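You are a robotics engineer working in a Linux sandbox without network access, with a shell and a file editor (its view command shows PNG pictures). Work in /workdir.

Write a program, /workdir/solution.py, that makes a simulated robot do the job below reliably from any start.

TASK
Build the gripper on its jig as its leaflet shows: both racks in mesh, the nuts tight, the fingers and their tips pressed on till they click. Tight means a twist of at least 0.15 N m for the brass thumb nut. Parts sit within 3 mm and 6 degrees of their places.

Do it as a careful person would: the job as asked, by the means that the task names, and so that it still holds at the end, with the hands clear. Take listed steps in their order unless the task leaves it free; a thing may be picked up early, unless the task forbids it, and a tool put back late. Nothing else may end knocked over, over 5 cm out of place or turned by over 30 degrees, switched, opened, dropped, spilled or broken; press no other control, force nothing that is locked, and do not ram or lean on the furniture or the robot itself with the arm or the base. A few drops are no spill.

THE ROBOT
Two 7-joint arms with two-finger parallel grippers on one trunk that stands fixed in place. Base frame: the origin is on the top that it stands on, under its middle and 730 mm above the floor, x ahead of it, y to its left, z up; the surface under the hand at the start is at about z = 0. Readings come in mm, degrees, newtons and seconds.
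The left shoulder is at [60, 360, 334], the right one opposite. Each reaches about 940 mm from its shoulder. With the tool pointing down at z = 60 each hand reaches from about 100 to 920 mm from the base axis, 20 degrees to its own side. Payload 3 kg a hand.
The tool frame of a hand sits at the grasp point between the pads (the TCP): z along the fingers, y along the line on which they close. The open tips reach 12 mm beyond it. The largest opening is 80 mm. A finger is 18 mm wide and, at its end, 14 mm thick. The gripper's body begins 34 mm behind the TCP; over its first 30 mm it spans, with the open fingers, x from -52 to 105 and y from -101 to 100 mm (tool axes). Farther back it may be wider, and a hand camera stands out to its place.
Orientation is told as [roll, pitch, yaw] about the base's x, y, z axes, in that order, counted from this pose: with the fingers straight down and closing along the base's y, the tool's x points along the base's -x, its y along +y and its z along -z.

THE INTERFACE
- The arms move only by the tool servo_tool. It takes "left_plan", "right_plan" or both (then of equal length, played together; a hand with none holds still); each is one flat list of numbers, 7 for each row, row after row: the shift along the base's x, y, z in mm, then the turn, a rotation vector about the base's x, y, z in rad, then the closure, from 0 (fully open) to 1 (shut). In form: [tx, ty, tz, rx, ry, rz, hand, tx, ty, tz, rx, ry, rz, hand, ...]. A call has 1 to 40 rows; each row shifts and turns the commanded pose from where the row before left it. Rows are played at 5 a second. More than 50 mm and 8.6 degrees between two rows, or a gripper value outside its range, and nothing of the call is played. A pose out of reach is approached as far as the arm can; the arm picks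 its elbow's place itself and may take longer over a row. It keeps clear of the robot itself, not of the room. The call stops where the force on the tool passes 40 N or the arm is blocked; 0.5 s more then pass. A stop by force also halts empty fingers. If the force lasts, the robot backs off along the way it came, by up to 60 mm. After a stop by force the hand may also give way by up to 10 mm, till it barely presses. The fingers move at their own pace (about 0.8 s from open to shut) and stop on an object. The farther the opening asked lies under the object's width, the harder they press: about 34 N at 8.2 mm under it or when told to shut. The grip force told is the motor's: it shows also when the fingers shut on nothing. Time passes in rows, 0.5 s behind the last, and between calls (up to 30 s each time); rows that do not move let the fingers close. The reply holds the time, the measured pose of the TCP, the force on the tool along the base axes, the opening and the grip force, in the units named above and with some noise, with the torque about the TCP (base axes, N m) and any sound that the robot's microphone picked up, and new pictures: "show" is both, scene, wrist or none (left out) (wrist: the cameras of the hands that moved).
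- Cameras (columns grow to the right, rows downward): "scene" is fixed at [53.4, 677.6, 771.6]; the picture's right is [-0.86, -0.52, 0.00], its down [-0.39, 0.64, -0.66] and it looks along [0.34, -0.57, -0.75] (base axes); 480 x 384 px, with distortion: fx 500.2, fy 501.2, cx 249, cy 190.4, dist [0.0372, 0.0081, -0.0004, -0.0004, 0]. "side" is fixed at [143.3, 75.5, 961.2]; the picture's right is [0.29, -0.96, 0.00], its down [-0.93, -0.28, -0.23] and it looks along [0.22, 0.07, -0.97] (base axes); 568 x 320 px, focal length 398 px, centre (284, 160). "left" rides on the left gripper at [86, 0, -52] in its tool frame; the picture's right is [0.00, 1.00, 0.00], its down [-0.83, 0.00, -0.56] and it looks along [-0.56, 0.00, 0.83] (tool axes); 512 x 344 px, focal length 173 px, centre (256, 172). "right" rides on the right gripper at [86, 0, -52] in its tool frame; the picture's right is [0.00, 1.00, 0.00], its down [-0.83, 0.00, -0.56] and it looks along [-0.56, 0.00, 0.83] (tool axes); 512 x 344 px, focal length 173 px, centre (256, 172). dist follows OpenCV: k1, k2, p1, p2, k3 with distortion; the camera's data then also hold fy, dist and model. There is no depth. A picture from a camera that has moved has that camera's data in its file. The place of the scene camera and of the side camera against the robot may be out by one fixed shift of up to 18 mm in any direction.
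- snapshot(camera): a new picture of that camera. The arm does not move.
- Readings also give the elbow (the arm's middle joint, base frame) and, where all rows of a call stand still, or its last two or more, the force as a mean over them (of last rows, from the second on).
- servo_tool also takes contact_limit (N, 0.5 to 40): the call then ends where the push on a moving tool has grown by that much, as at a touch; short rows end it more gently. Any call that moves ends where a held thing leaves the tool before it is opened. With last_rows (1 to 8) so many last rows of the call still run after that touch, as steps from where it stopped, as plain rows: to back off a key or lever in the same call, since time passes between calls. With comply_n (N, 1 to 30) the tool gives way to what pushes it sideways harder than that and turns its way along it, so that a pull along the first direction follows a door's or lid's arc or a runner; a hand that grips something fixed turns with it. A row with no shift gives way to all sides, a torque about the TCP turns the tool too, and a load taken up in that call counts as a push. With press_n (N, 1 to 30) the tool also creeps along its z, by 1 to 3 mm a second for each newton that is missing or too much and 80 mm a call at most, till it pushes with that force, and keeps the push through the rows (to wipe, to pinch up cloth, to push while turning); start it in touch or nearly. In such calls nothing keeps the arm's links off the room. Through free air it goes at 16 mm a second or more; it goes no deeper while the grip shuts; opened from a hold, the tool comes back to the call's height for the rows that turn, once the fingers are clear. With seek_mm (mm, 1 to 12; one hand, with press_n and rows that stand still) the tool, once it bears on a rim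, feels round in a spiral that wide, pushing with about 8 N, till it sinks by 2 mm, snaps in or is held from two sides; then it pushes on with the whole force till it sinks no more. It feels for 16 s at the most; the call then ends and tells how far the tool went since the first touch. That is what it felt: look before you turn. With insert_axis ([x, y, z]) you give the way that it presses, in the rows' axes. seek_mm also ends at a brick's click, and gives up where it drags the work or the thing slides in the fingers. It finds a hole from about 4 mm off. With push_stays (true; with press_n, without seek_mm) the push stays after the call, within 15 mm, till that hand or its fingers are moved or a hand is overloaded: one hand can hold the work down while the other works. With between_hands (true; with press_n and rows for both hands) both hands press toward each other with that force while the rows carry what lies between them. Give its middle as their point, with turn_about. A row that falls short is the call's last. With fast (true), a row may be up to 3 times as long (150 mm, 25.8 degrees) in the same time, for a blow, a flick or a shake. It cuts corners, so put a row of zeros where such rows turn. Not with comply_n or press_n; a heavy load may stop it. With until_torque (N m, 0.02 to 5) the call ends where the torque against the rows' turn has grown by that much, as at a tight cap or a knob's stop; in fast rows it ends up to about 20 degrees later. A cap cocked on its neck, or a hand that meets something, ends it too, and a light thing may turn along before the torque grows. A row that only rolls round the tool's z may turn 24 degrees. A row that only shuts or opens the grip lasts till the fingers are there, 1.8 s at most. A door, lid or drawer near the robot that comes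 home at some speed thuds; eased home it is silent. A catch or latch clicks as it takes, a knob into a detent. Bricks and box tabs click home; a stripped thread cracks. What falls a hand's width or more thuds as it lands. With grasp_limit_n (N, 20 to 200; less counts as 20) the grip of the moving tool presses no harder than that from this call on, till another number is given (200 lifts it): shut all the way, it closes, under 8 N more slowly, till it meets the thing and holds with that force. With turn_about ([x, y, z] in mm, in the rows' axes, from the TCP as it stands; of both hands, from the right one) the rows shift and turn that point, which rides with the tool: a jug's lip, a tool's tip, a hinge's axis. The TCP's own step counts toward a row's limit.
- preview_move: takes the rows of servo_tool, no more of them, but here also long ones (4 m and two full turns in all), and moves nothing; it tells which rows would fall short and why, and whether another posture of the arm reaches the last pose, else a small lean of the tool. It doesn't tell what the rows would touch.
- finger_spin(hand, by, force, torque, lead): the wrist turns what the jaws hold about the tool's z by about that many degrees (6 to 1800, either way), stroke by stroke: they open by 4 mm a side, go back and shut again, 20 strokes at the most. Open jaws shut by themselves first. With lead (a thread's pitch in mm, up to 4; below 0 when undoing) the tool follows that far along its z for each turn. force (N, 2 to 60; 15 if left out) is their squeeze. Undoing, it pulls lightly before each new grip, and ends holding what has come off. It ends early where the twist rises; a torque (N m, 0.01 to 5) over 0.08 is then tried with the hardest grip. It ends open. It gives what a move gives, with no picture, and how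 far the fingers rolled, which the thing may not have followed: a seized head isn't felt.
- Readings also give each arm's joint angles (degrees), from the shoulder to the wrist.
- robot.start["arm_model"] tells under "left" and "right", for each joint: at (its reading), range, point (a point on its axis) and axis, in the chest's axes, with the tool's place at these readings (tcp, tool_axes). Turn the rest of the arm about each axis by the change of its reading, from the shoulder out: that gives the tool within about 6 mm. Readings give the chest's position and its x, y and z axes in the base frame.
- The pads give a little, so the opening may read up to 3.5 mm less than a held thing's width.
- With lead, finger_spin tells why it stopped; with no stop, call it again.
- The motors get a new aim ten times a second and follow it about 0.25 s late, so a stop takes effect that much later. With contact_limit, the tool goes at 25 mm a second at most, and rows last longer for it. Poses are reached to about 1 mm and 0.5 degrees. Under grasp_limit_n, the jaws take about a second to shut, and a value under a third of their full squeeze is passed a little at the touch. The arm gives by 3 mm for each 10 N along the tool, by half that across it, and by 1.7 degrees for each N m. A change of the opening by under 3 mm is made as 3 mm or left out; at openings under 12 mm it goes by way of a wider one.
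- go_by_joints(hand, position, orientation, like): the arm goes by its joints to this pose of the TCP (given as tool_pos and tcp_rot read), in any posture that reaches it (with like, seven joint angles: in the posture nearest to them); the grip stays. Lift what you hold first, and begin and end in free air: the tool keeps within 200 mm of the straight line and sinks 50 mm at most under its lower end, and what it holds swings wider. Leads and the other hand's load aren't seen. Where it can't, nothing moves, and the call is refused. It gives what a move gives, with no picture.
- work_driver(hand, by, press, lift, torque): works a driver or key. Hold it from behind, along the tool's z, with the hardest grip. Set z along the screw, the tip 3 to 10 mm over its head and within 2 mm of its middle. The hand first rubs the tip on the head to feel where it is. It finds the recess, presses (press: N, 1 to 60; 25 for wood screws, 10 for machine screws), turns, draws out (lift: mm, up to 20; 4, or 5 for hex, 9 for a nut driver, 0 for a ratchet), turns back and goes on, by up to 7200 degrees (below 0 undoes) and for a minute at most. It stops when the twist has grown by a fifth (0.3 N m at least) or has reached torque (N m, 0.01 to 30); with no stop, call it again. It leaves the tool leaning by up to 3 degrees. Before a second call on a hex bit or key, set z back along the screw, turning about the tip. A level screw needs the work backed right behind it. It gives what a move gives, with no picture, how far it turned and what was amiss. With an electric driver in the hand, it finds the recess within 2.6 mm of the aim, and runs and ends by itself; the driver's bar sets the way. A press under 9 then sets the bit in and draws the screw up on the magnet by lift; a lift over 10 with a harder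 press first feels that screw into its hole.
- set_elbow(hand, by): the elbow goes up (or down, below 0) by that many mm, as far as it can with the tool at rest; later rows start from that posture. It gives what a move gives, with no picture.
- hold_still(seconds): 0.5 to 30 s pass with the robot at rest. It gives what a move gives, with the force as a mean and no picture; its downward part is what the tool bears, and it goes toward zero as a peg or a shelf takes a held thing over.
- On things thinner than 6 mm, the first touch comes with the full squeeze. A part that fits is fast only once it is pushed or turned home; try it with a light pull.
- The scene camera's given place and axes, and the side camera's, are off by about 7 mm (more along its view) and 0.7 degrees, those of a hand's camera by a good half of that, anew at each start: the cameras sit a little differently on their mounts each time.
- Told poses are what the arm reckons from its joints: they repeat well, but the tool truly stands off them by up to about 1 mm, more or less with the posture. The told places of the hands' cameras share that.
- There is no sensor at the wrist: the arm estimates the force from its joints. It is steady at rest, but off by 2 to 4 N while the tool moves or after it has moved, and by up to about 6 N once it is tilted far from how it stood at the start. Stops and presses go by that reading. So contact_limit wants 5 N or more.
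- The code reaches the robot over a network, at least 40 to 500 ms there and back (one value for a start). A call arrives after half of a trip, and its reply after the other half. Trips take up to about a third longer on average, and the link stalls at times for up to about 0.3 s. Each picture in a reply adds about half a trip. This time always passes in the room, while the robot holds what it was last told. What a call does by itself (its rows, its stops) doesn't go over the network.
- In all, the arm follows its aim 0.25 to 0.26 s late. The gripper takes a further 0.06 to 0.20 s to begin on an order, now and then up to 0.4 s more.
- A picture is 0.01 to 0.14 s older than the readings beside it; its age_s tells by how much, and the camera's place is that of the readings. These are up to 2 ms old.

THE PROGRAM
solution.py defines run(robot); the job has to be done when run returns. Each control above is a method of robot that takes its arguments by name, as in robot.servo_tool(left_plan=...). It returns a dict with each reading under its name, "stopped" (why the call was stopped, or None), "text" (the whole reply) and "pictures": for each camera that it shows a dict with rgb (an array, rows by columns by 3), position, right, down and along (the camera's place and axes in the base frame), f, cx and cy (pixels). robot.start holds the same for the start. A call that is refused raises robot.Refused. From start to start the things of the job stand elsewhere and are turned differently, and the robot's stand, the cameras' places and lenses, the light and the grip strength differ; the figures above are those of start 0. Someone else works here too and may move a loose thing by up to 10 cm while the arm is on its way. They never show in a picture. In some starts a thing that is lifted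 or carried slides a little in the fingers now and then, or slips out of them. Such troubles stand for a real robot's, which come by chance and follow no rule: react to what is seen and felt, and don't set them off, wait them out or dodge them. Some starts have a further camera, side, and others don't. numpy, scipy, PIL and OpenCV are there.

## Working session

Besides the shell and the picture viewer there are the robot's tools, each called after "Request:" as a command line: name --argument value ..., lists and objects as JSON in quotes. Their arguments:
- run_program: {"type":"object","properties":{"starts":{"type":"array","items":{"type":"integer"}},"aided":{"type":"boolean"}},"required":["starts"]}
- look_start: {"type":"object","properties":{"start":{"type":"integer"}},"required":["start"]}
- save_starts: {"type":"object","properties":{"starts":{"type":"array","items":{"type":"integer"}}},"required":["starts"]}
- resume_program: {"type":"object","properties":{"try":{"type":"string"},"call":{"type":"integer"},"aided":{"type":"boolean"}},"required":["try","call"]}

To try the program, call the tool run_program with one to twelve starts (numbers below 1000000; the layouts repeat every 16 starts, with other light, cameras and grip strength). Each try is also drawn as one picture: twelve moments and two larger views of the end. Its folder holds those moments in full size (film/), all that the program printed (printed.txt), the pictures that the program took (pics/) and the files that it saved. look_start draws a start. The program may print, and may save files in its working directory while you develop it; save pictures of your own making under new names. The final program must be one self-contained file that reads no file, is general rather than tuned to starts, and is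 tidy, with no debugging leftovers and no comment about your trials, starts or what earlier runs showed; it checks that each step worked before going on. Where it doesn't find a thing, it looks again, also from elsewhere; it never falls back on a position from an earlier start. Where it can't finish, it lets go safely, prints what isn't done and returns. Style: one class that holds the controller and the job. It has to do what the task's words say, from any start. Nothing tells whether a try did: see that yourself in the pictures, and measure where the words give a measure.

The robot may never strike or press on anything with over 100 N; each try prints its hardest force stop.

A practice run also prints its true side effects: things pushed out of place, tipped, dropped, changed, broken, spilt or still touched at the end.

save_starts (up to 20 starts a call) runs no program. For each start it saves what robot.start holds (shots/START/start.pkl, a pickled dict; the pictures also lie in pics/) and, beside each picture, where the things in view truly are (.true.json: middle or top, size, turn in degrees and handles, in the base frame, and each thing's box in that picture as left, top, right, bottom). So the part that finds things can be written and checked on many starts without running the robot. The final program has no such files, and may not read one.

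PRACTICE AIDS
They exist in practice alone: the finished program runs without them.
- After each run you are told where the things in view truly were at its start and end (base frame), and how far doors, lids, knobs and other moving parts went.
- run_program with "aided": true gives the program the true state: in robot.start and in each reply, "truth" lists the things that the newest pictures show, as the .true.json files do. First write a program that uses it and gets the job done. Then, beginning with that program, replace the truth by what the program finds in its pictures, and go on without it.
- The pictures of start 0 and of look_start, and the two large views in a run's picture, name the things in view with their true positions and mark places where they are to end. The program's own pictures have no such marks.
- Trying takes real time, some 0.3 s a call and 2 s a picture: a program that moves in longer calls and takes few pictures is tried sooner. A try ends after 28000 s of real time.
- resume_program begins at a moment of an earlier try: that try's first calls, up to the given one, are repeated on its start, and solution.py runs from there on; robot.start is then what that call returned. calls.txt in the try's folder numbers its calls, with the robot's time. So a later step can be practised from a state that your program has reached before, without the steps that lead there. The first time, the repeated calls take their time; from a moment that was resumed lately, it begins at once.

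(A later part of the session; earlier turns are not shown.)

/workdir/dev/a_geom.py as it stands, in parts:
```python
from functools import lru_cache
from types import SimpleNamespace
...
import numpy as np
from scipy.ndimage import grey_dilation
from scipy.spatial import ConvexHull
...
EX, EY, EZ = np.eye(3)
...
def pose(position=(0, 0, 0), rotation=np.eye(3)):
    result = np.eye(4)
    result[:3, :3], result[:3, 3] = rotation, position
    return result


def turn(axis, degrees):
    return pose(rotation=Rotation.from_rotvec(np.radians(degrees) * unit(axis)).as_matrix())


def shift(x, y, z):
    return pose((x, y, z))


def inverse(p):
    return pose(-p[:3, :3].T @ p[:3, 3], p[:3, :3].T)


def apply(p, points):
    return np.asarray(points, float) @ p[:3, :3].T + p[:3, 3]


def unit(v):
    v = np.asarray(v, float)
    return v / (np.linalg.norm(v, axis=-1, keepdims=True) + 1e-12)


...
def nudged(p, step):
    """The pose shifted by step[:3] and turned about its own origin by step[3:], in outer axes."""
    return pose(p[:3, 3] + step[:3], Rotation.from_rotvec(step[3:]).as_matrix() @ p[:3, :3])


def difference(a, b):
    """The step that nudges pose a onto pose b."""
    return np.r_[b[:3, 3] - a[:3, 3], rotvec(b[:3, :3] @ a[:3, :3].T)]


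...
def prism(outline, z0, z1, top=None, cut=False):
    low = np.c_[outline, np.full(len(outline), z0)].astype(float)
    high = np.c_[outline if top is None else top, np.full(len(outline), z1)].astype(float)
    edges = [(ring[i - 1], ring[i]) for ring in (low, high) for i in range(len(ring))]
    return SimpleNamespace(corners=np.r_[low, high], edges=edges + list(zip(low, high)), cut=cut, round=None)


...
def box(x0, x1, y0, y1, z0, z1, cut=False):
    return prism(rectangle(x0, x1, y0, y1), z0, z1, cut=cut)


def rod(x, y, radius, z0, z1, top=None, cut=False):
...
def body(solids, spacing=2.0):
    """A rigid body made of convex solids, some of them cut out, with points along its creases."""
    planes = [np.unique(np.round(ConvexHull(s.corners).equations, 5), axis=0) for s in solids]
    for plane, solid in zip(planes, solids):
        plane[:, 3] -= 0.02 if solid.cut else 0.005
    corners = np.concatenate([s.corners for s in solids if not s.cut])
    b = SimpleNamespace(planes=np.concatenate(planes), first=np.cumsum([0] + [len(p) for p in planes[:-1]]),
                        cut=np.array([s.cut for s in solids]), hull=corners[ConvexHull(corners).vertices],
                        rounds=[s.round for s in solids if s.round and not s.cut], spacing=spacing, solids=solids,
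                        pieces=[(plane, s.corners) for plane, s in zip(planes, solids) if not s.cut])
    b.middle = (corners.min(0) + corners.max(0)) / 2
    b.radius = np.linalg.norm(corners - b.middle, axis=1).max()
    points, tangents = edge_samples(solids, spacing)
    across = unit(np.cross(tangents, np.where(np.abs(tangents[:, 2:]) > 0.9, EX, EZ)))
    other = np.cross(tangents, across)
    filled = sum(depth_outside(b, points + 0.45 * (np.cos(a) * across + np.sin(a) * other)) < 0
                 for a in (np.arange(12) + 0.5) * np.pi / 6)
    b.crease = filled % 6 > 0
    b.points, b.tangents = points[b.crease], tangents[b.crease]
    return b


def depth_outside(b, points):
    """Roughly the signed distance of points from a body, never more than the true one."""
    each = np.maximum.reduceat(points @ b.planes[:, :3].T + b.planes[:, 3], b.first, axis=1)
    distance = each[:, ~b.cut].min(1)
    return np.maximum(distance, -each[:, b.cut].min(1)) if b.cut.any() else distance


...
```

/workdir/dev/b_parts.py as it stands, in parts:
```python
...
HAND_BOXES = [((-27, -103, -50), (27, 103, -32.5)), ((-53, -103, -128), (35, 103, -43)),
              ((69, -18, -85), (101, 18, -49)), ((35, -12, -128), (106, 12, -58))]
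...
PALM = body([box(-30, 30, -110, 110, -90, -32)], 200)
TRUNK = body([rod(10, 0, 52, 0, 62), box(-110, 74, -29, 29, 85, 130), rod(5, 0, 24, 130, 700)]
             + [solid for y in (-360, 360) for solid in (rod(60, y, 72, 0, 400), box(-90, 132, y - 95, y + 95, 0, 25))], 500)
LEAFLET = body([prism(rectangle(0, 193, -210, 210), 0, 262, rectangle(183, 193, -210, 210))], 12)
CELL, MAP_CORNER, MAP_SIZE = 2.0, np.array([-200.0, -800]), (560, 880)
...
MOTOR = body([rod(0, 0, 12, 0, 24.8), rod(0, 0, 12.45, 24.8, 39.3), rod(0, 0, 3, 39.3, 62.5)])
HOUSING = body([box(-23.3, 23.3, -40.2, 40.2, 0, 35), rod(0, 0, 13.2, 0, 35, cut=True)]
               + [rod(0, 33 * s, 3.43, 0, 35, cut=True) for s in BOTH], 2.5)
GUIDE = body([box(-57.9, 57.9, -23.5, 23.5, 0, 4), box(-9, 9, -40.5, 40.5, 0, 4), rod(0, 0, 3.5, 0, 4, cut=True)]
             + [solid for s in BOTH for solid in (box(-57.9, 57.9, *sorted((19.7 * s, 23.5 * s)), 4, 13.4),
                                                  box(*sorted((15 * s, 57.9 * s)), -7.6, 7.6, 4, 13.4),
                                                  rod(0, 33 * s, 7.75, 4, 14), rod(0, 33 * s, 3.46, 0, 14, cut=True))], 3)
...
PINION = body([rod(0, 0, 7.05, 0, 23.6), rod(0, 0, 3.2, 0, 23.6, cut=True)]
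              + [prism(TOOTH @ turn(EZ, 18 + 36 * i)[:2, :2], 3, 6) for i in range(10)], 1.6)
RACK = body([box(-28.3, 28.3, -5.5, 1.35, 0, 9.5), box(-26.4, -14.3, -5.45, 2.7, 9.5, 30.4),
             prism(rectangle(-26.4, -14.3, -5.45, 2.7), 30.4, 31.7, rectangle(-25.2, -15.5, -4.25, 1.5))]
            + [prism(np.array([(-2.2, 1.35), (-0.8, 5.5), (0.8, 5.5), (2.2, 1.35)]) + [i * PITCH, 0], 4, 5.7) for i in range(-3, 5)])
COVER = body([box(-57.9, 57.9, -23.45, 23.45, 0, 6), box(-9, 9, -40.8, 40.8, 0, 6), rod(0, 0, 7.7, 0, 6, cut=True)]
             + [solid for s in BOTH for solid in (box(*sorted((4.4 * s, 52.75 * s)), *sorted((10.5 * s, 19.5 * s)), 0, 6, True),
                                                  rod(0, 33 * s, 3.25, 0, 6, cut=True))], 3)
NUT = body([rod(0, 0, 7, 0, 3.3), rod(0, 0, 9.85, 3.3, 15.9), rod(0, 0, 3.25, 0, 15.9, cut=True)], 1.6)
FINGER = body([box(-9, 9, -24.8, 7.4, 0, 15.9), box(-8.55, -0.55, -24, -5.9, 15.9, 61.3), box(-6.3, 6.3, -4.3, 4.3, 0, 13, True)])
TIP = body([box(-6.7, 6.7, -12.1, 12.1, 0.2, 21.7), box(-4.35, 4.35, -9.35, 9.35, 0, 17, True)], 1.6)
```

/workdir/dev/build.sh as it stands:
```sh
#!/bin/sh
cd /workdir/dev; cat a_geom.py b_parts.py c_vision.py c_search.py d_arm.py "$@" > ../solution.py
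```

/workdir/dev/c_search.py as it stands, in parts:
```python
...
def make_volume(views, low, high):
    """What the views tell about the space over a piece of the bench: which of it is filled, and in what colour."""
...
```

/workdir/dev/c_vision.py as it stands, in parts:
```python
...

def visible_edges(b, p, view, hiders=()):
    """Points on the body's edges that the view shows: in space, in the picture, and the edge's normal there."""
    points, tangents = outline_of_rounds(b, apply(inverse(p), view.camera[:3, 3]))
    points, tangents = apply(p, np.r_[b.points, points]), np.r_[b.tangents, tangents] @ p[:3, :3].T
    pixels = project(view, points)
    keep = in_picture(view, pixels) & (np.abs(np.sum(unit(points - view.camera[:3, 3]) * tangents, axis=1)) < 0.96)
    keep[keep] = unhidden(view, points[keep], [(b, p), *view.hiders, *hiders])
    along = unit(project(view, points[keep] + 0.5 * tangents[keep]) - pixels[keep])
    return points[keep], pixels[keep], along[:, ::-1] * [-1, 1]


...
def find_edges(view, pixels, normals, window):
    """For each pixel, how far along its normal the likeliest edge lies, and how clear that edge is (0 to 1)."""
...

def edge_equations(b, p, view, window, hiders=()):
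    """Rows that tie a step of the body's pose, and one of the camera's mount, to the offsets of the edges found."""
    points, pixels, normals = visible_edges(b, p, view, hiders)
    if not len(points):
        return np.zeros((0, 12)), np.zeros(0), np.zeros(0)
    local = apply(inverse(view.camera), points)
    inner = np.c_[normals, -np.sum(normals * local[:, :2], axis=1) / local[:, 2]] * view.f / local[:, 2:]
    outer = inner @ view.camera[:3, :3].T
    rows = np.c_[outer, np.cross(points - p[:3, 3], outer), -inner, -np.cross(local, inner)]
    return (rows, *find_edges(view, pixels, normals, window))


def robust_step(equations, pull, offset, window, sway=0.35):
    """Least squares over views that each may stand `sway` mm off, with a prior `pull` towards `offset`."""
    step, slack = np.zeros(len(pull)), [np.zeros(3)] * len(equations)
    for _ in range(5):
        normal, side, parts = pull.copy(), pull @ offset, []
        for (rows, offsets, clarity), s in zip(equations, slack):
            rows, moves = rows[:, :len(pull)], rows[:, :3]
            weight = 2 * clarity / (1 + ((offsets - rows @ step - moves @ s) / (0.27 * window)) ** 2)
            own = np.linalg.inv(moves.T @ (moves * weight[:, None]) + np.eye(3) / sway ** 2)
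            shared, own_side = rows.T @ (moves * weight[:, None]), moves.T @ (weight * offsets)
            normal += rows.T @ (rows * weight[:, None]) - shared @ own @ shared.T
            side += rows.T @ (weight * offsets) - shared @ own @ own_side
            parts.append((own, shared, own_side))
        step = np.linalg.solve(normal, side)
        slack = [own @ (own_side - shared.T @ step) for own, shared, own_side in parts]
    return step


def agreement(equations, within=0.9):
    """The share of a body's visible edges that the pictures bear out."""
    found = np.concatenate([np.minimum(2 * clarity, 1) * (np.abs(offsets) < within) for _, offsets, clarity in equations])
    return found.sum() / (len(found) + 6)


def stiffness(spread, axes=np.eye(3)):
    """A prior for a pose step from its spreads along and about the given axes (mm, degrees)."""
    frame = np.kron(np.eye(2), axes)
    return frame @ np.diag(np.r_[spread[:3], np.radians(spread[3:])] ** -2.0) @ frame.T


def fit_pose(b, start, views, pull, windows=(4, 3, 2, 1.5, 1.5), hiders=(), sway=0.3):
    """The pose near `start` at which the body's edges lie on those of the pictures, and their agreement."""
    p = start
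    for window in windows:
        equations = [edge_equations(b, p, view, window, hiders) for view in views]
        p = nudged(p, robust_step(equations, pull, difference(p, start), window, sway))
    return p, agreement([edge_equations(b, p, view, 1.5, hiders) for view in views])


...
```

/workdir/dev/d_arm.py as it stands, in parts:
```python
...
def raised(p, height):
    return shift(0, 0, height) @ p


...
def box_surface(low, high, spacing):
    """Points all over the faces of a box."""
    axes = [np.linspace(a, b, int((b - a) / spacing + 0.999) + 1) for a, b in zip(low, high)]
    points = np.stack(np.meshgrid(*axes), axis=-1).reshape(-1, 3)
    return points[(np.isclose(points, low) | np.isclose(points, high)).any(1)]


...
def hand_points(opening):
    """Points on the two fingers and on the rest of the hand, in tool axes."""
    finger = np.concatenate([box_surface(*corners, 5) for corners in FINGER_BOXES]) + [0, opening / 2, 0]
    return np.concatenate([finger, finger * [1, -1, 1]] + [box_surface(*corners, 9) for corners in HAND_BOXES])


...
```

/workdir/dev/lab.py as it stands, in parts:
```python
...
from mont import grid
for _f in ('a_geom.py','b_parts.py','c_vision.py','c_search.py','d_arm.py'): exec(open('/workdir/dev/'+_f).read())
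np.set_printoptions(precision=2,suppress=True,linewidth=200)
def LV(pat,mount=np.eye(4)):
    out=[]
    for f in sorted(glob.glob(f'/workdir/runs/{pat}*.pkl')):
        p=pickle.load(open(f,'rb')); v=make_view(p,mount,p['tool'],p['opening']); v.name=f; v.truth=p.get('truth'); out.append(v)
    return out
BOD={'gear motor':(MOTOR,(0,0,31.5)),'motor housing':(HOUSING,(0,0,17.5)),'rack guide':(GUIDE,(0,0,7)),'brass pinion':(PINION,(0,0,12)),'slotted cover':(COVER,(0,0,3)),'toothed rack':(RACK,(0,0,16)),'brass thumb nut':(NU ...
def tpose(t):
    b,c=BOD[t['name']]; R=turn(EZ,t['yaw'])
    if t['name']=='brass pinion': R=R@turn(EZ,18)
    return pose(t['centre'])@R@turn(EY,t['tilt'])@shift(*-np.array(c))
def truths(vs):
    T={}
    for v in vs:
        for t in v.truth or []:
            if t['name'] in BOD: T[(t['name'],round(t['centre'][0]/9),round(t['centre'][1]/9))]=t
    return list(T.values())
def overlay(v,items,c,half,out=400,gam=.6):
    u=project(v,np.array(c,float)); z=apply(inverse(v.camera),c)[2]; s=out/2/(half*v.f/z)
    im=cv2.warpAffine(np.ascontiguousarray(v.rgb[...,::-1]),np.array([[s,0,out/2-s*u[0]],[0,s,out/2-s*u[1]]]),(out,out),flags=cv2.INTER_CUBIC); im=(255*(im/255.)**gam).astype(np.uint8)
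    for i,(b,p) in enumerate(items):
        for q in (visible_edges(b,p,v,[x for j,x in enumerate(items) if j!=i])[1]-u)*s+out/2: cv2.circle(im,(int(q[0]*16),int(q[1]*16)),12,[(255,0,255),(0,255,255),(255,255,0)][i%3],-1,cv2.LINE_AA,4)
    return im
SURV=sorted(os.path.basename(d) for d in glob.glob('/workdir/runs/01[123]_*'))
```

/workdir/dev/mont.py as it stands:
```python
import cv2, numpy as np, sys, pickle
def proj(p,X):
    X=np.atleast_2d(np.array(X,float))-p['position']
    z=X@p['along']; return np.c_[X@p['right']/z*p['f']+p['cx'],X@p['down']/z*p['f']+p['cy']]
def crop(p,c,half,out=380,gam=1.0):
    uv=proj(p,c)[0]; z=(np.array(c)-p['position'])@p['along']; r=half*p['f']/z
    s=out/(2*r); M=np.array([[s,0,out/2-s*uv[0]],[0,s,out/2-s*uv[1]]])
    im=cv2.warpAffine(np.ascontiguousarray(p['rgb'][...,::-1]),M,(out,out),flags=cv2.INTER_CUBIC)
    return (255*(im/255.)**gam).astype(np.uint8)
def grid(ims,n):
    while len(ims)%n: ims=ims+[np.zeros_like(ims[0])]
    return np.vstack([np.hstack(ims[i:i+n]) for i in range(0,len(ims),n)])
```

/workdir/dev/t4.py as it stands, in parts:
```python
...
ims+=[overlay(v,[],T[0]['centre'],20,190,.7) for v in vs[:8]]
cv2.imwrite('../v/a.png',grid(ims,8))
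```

View /workdir/v/a.png

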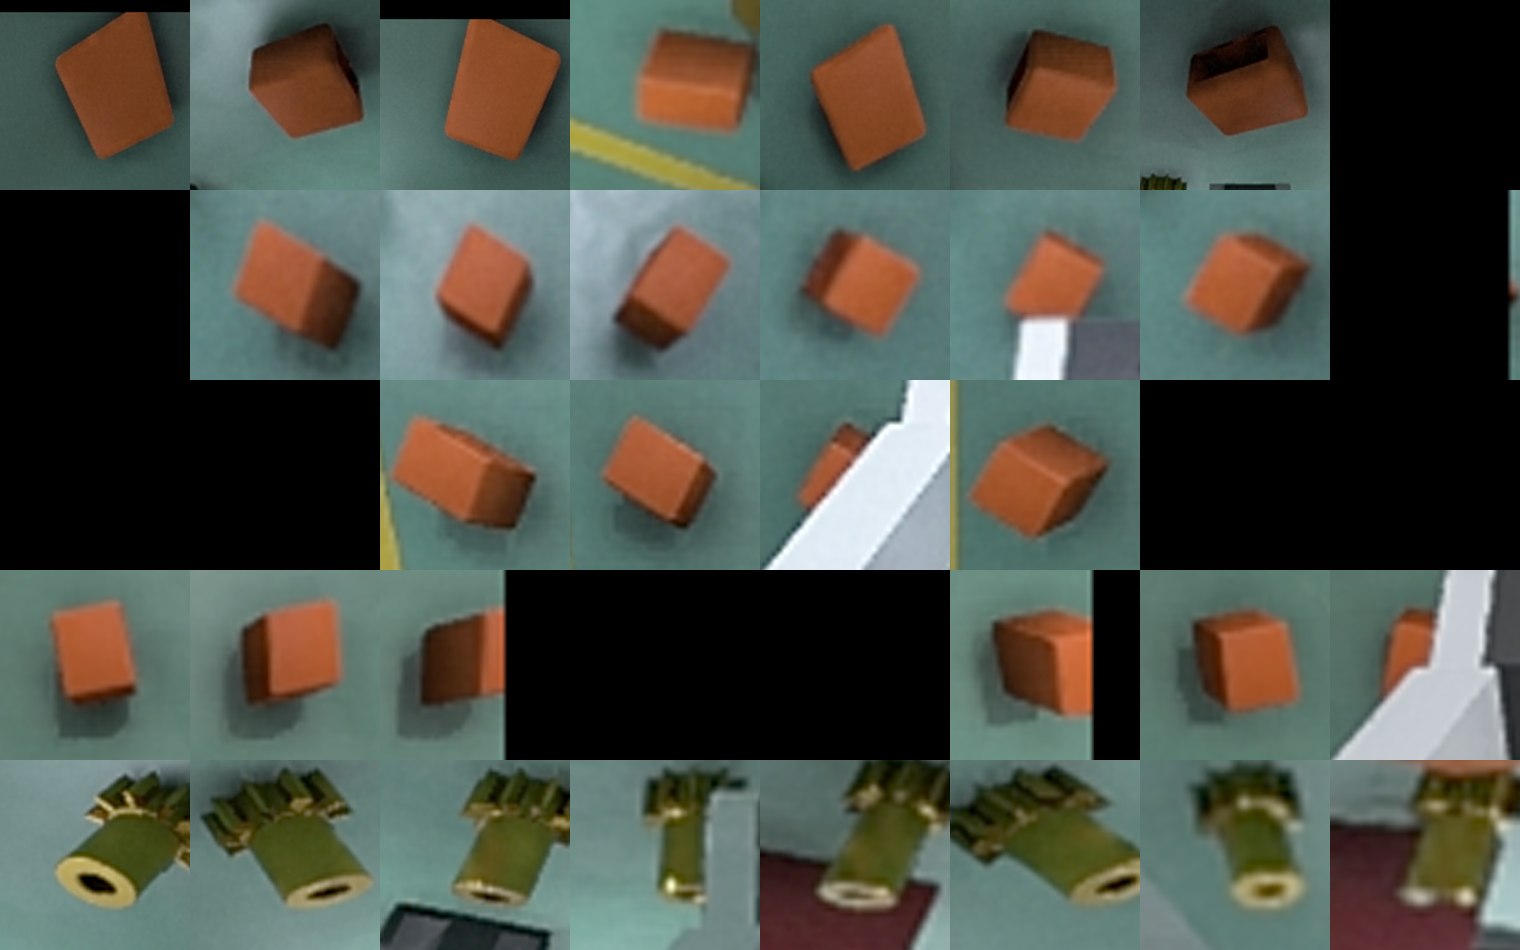

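```bash
cd /workdir/dev; python - <<'EOF'
s=open('c_vision.py').read()
old=s[s.index('def edge_equations'):s.index('def robust_step')]
new='''def edge_equations(group, p, view, window, hiders=()):
    """Rows that tie a step of a group's pose, and one of the camera's mount, to the offsets of the edges found."""
    bodies = [(b, p @ offset) for b, offset in group]
    points, pixels, normals = map(np.concatenate, zip(*(visible_edges(*one, view, [*bodies, *hiders]) for one in bodies)))
    if not len(points):
        return np.zeros((0, 12)), np.zeros(0), np.zeros(0)
    local = apply(inverse(view.camera), points)
    inner = np.c_[normals, -np.sum(normals * local[:, :2], axis=1) / local[:, 2]] * view.f / local[:, 2:]
    outer = inner @ view.camera[:3, :3].T
    rows = np.c_[outer, np.cross(points - p[:3, 3], outer), -inner, -np.cross(local, inner)]
    return (rows, *find_edges(view, pixels, normals, window))


'''
s=s.replace(old,new)
s=s.replace("def visible_edges(b, p, view, hiders=()):","def visible_edges(b, p, view, hiders):").replace("[(b, p), *view.hiders, *hiders])","[*view.hiders, *hiders])")
old=s[s.index('def fit_pose'):]
new='''def fit_pose(group, start, views, pull, windows=(4, 3, 2, 1.5, 1.5), hiders=(), sway=0.3):
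    """The pose near `start` at which the edges of a group of bodies lie on those of the pictures, and their agreement."""
    p = start
    for window in windows:
        equations = [edge_equations(group, p, view, window, hiders) for view in views]
        p = nudged(p, robust_step(equations, pull, difference(p, start), window, sway))
    return p, agreement([edge_equations(group, p, view, 1.5, hiders) for view in views])


def fit_mount(group, start, views, mount):
    """Fits a group's pose and the way the camera sits on the hand together. Returns both, and their agreement."""
    p, pull = start, block_diag(stiffness([8, 8, 1.5, 0.3, 0.3, 4]), stiffness([3, 3, 7, 0.4, 0.4, 0.4]))
    for window in (8, 6, 4, 3, 2, 1.5, 1.5, 1.5):
        for view in views:
            view.camera = view.told @ mount
        equations = [edge_equations(group, p, view, window) for view in views]
        step = robust_step(equations, pull, np.r_[difference(p, start), difference(mount, np.eye(4))], window)
        p, mount = nudged(p, step[:6]), mount @ nudged(np.eye(4), step[6:])
    return p, mount, agreement(equations)
'''
s=s.replace(old,new)
open('c_vision.py','w').write(s)
s=open('a_geom.py').read()
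s=s.replace("from scipy.ndimage import grey_dilation","from scipy.linalg import block_diag\nfrom scipy.ndimage import grey_dilation")
s=s.replace("    b.middle = (corners","    b.alone = [(b, np.eye(4))]\n    b.middle = (corners")
open('a_geom.py','w').write(s)
s=open('lab.py').read()
s=s.replace("[x for j,x in enumerate(items) if j!=i]","items")
open('lab.py','w').write(s)
EOF
cat > t5.py <<'EOF'
from lab import *
def true_mount(vs):
    T=truths(vs); best=None
    for z in (-12,-4,4):
        m=shift(0,0,z)
        for w in (6,4,3,2,1.5):
            for v in vs: v.camera=v.told@m
            eq=[edge_equations(BOD[t['name']][0].alone,tpose(t),v,w) for v in vs for t in T if t['name'] in('motor housing','rack guide','gripper finger')]
            eq=[(r[:,6:],o,c) for r,o,c in eq]
            m=m@nudged(np.eye(4),robust_step(eq,stiffness([5,5,9,.6,.6,.6]),difference(m,np.eye(4)),w,1.0))
        a=agreement(eq)
        if best is None or a>best[0]: best=(a,m)
    return best
M={}
for run in SURV:
    a,m=true_mount(LV(run+'/survey')); M[run]=m; d=difference(np.eye(4),m); print(run,d[:3],np.degrees(d[3:]),round(float(a),2))
pickle.dump(M,open('mounts.pkl','wb'))
ims=[]
for run in [SURV[i] for i in (0,3,6,9)]:
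    vs=LV(run+'/survey',M[run]); V=make_volume(vs,(-100,-440),(760,720))
    h=np.cumprod(V.filled>0.5,axis=0).sum(0)*6
    im=cv2.applyColorMap(np.uint8(h*3.8),cv2.COLORMAP_TURBO); ims.append(np.ascontiguousarray(im[::-1,::-1]))
cv2.imwrite('../v/a.png',grid(ims,2))
EOF
python t5.py
```

```text
011_start16 [ 2.99 -1.71 -0.56] [ 0.15  0.13 -0.48] 0.63
012_start17 [-5.68  2.37  1.24] [ 0.46  0.3  -0.13] 0.59
012_start18 [-4.5   1.12 -3.28] [ 0.15  0.28 -0.03] 0.7
012_start19 [-0.91 -2.47  2.64] [ 0.08 -0.2   0.18] 0.83
012_start20 [ 0.12 -1.78  1.02] [-0.15  0.16 -0.05] 0.8
012_start21 [-4.39 -2.18  1.56] [-0.02  0.09  0.05] 0.79
012_start22 [3.13 0.03 0.07] [ 0.25  0.34 -0.15] 0.72
012_start23 [ -2.85  -4.22 -15.35] [-0.43  0.55  0.17] 0.57
012_start24 [ 3.09 -1.98 -9.44] [ 0.23  0.28 -0.29] 0.7
013_start25 [-1.21  4.02  1.15] [ 0.25 -0.06 -0.1 ] 0.8
013_start26 [-0.39  3.76 -3.41] [ 0.53 -0.16  0.13] 0.79
013_start27 [3.82 0.68 3.33] [-0.07 -0.16  0.22] 0.79
013_start29 [-2.47 -1.25 -5.33] [-0.04  0.23 -0.34] 0.81
```

View /workdir/v/a.png

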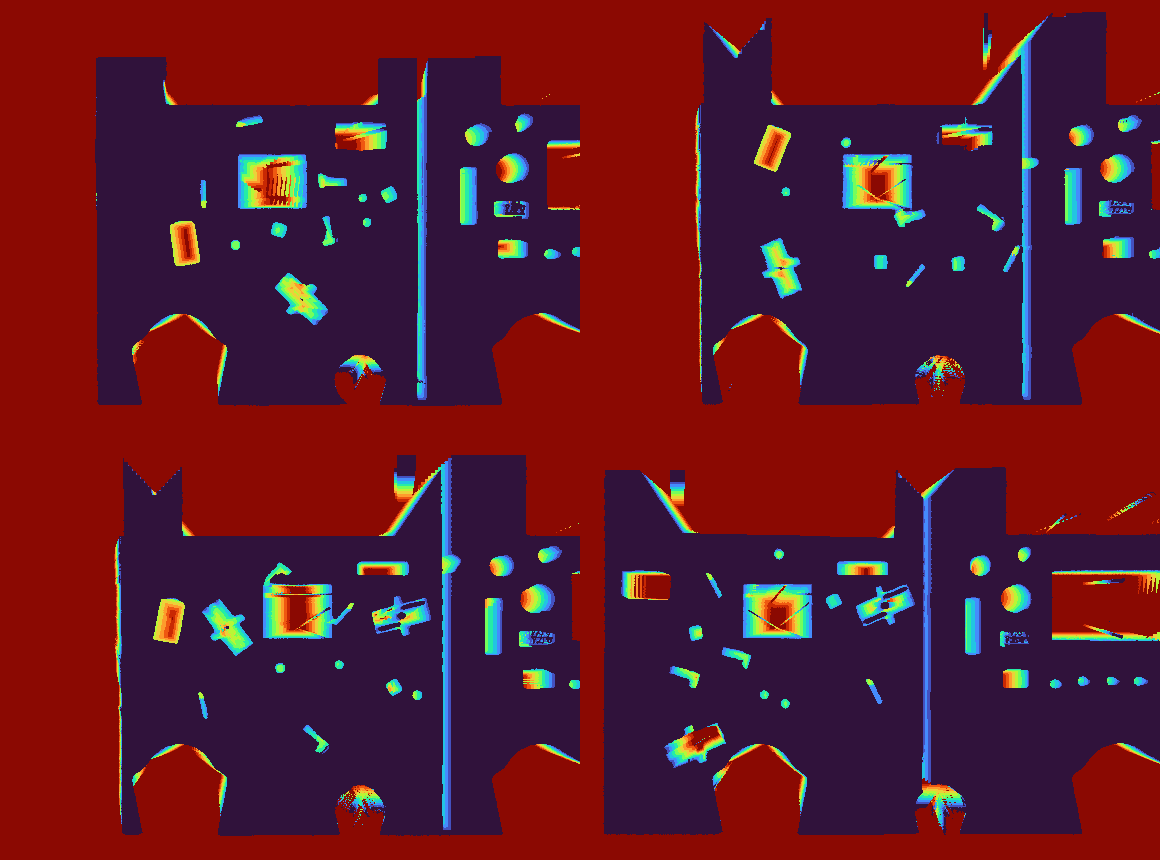

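```bash
cd /workdir/dev; python - <<'EOF'
s=open('b_parts.py').read()
old=s[s.index('TRUNK = body'):s.index('LEAFLET = body')]
new='''FOOT = np.array([(-90, -70), (60, -97), (110, -55), (132, 0), (110, 55), (60, 97), (-90, 70)])
TRUNK = body([rod(10, 0, 52, 0, 62), box(-110, 74, -29, 29, 85, 130), rod(5, 0, 24, 130, 700)]
             + [solid for y in (-360, 360) for solid in (rod(60, y, 72, 0, 400), prism(FOOT + [0, y], 0, 25))], 500)
'''
s=s.replace(old,new)
open('b_parts.py','w').write(s)
s=open('d_arm.py').read()
s=s.replace('''    return np.concatenate([finger, finger * [1, -1, 1]] + [box_surface(*corners, 9) for corners in HAND_BOXES])''','''    return np.concatenate([finger, finger * [1, -1, 1]] + [box_surface(*corners, 7.5) for corners in HAND_BOXES])''')
open('d_arm.py','w').write(s)
EOF
cat > d_kinds.py <<'EOF'


# ---------------------------------------------------------------- how each part lies, is gripped and is fitted

def resting(b, down):
    """The pose in which the body lies on the bench on its side that faces `down`."""
    planes = ConvexHull(b.hull).equations
    nearness = (planes[:, :3] @ unit(down)) / -(planes[:, :3] @ b.middle + planes[:, 3])
    p = pose(rotation=Rotation.align_vectors([-EZ], [planes[nearness.argmax(), :3]])[0].as_matrix())
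    return raised(p, -apply(p, b.hull)[:, 2].min())


def make_grips(b, sites):
    """Tool poses in the body's axes that pinch it at the sites (point, closing axis, width, demerit) and touch no more."""
    tools, widths, costs = [], [], []
    for point, axis, width, demerit in sites:
        along = EX if axis[2] else -EZ
        base = pose(point, np.array([np.cross(axis, along), axis, along]).T)
        points = hand_points(round(width + 2))
        room = np.where(points[:, 2] < -30, 2.0, 0.3)
        for angle, setback, flip in product(np.arange(0, 360, 7.5), (0, 4.5, 9), (0, 180)):
            tool = base @ turn(EY, angle) @ turn(EZ, flip) @ shift(0, 0, -setback)
            local = apply(tool, points)
            near = np.all((local > b.hull.min(0) - 2) & (local < b.hull.max(0) + 2), axis=1)
            if np.all(depth_outside(b, local[near]) > room[near]):
                tools.append(tool), widths.append(width), costs.append(demerit + setback / 30)
    return SimpleNamespace(tools=np.array(tools), widths=np.array(widths), costs=np.array(costs))


def make_kind(name, b, colour, folds, downs, sites, entry, lean=(0, 23), flips=False, coloured=None, press=0):
    """A kind of part. It looks the same after 1/folds of a turn, and upside down if it flips. It is fitted over
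    `entry` mm, with the tool leaning by lean[0] +- lean[1] degrees, and pressed home with `press` newtons."""
    twins = [turn(EZ, 360 * i / folds) for i in range(folds)]
    if flips:
        twins += [twin @ shift(0, 0, 2 * b.middle[2]) @ turn(EX, 180) for twin in twins]
    return SimpleNamespace(name=name, body=b, colour=colour, folds=folds, twins=np.array(twins), entry=entry, lean=lean,
                           rests=[resting(b, down) for down in downs], grips=make_grips(b, sites), coloured=coloured,
                           press=press)


def make_steps():
    """The leaflet's steps: the part's name, its kind, the part that it sits on, and its place on that part."""
    motor = make_kind('motor', MOTOR, 'brass', 24, [-EZ, EX], [((0, 0, 34), EY, 24.9, 0), ((0, 0, 18), EY, 24, 0.5)], 6,
                      coloured=body([rod(0, 0, 12.45, 24.8, 39.3)]))
    housing = make_kind('housing', HOUSING, 'red', 2, [-EZ, EX, EY],
                        [((0, 0, z), EX, 46.6, 0) for z in (17.5, 28)] + [((0, 0, 17.5), EZ, 35, 0.5)], 64.5, flips=True)
    guide = make_kind('guide', GUIDE, 'dark', 2, [-EZ, EZ, EY],
                      [((x, 0, 8), EY, 47, abs(x) / 60) for x in (-45, -22, 22, 45)], 29.5)
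    pinion = make_kind('pinion', PINION, 'brass', 10, [-EZ, EX, EZ],
                       [((0, 0, 19), apply(turn(EZ, a), EY), 14.1, 0) for a in (0, 18)], 17.5)
    rack = make_kind('rack', RACK, 'cream', 1, [-EZ, -EY, EY],
                     [((-20.35, -1.4, 24), EY, 8.15, 0), ((-20.35, -1.4, 24), EX, 12.1, 0.5)], 9.5)
    cover = make_kind('cover', COVER, 'grey', 2, [-EZ],
                      [((x, 0, 5), EY, 46.9, abs(x) / 60) for x in (-45, -22, 22, 45)], 21.7, flips=True)
    nut = make_kind('nut', NUT, 'brass', 24, [-EZ, EX, EZ], [((0, 0, 12), EY, 19.7, 0), ((0, 0, 8), EY, 19.7, 0.2)], 0, (0, 1))
    finger = make_kind('finger', FINGER, 'dark', 1, [EX, -EZ, -EX, -EY, EY],
                       [((-4.55, -15, z), EY, 18.1, 0) for z in (31, 45)] + [((-4.55, -15, z), EX, 8, 1) for z in (31, 45)],
                       13, (0, 8), press=28)
    tip = make_kind('tip', TIP, 'orange', 2, [EX, EY, EZ, -EZ],
                    [((0, 0, 13), EY, 24.5, 0), ((0, 0, 13), EX, 14, 0.5)], 17, (0, 55), press=28)
    on_post, on_blade = shift(-20.35, -1.375, 18.7) @ turn(EZ, 180), shift(-4.55, -15, 44.3)
    return [('motor', motor, 'jig', shift(0, 0, 20)), ('housing', housing, 'jig', shift(0, 0, 26)),
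            ('guide', guide, 'jig', shift(0, 0, 61)), ('pinion', pinion, 'motor', shift(0, 0, 45)),
            ('first rack', rack, 'guide', shift(-15.7, -13.6, 4)),
            ('second rack', rack, 'guide', turn(EZ, 180) @ shift(-15.7, -13.6, 4)),
            ('cover', cover, 'jig', shift(0, 0, 75)),
            ('first nut', nut, 'jig', shift(0, 33, 90.5)), ('second nut', nut, 'jig', shift(0, -33, 90.5)),
            ('first finger', finger, 'first rack', on_post), ('second finger', finger, 'second rack', on_post),
            ('first tip', tip, 'first finger', on_blade), ('second tip', tip, 'second finger', on_blade)]
EOF
sed -i 's/^from functools import lru_cache/from functools import lru_cache\nfrom itertools import product/' a_geom.py
sed -i "s/'d_arm.py')/'d_arm.py','d_kinds.py')/" lab.py; sed -i "s/d_arm.py /d_arm.py d_kinds.py /" build.sh
python - <<'EOF'
from lab import *
t=time.time(); S=make_steps(); print(time.time()-t)
for n,k,_,_ in S:
    print(n,len(k.grips.tools),[ (np.round(r[2,:3],2).tolist(),round(r[2,3],1)) for r in k.rests])
EOF
```

```text
1.2939348220825195
motor 468 [([0.0, 0.0, 1.0], np.float64(0.0)), ([-0.98, 0.2, 0.0], np.float64(12.2))]
housing 280 [([0.0, 0.0, 1.0], np.float64(0.0)), ([-1.0, 0.0, 0.0], np.float64(23.3)), ([0.0, -1.0, 0.0], np.float64(40.2))]
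guide 656 [([0.0, 0.0, 1.0], np.float64(0.0)), ([-0.0, 0.0, -1.0], np.float64(14.0)), ([-0.03, -1.0, -0.0], np.float64(40.7))]
pinion 474 [([0.0, 0.0, 1.0], np.float64(0.0)), ([-0.98, -0.0, -0.22], np.float64(12.0)), ([-0.0, 0.0, -1.0], np.float64(23.6))]
first rack 396 [([0.0, 0.0, 1.0], np.float64(0.0)), ([0.0, 1.0, -0.0], np.float64(5.5)), ([0.0, -0.99, -0.11], np.float64(6.1))]
second rack 396 [([0.0, 0.0, 1.0], np.float64(0.0)), ([0.0, 1.0, -0.0], np.float64(5.5)), ([0.0, -0.99, -0.11], np.float64(6.1))]
cover 724 [([0.0, 0.0, 1.0], np.float64(0.0))]
first nut 576 [([0.0, 0.0, 1.0], np.float64(0.0)), ([-0.98, -0.2, 0.0], np.float64(9.7)), ([-0.0, 0.0, -1.0], np.float64(15.9))]
second nut 576 [([0.0, 0.0, 1.0], np.float64(0.0)), ([-0.98, -0.2, 0.0], np.float64(9.7)), ([-0.0, 0.0, -1.0], np.float64(15.9))]
first finger 730 [([-0.98, 0.0, -0.21], np.float64(12.1)), ([0.0, 0.0, 1.0], np.float64(0.0)), ([1.0, 0.0, -0.01], np.float64(9.2)), ([0.0, 1.0, -0.02], np.float64(25.1)), ([0.0, -0.96, -0.28], np.float64(11.6))]
second finger 730 [([-0.98, 0.0, -0.21], np.float64(12.1)), ([0.0, 0.0, 1.0], np.float64(0.0)), ([1.0, 0.0, -0.01], np.float64(9.2)), ([0.0, 1.0, -0.02], np.float64(25.1)), ([0.0, -0.96, -0.28], np.float64(11.6))]
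first tip 576 [([-1.0, 0.0, 0.0], np.float64(6.7)), ([0.0, -1.0, 0.0], np.float64(12.1)), ([-0.0, 0.0, -1.0], np.float64(21.7)), ([0.0, 0.0, 1.0], np.float64(-0.2))]
second tip 576 [([-1.0, 0.0, 0.0], np.float64(6.7)), ([0.0, -1.0, 0.0], np.float64(12.1)), ([-0.0, 0.0, -1.0], np.float64(21.7)), ([0.0, 0.0, 1.0], np.float64(-0.2))]
```

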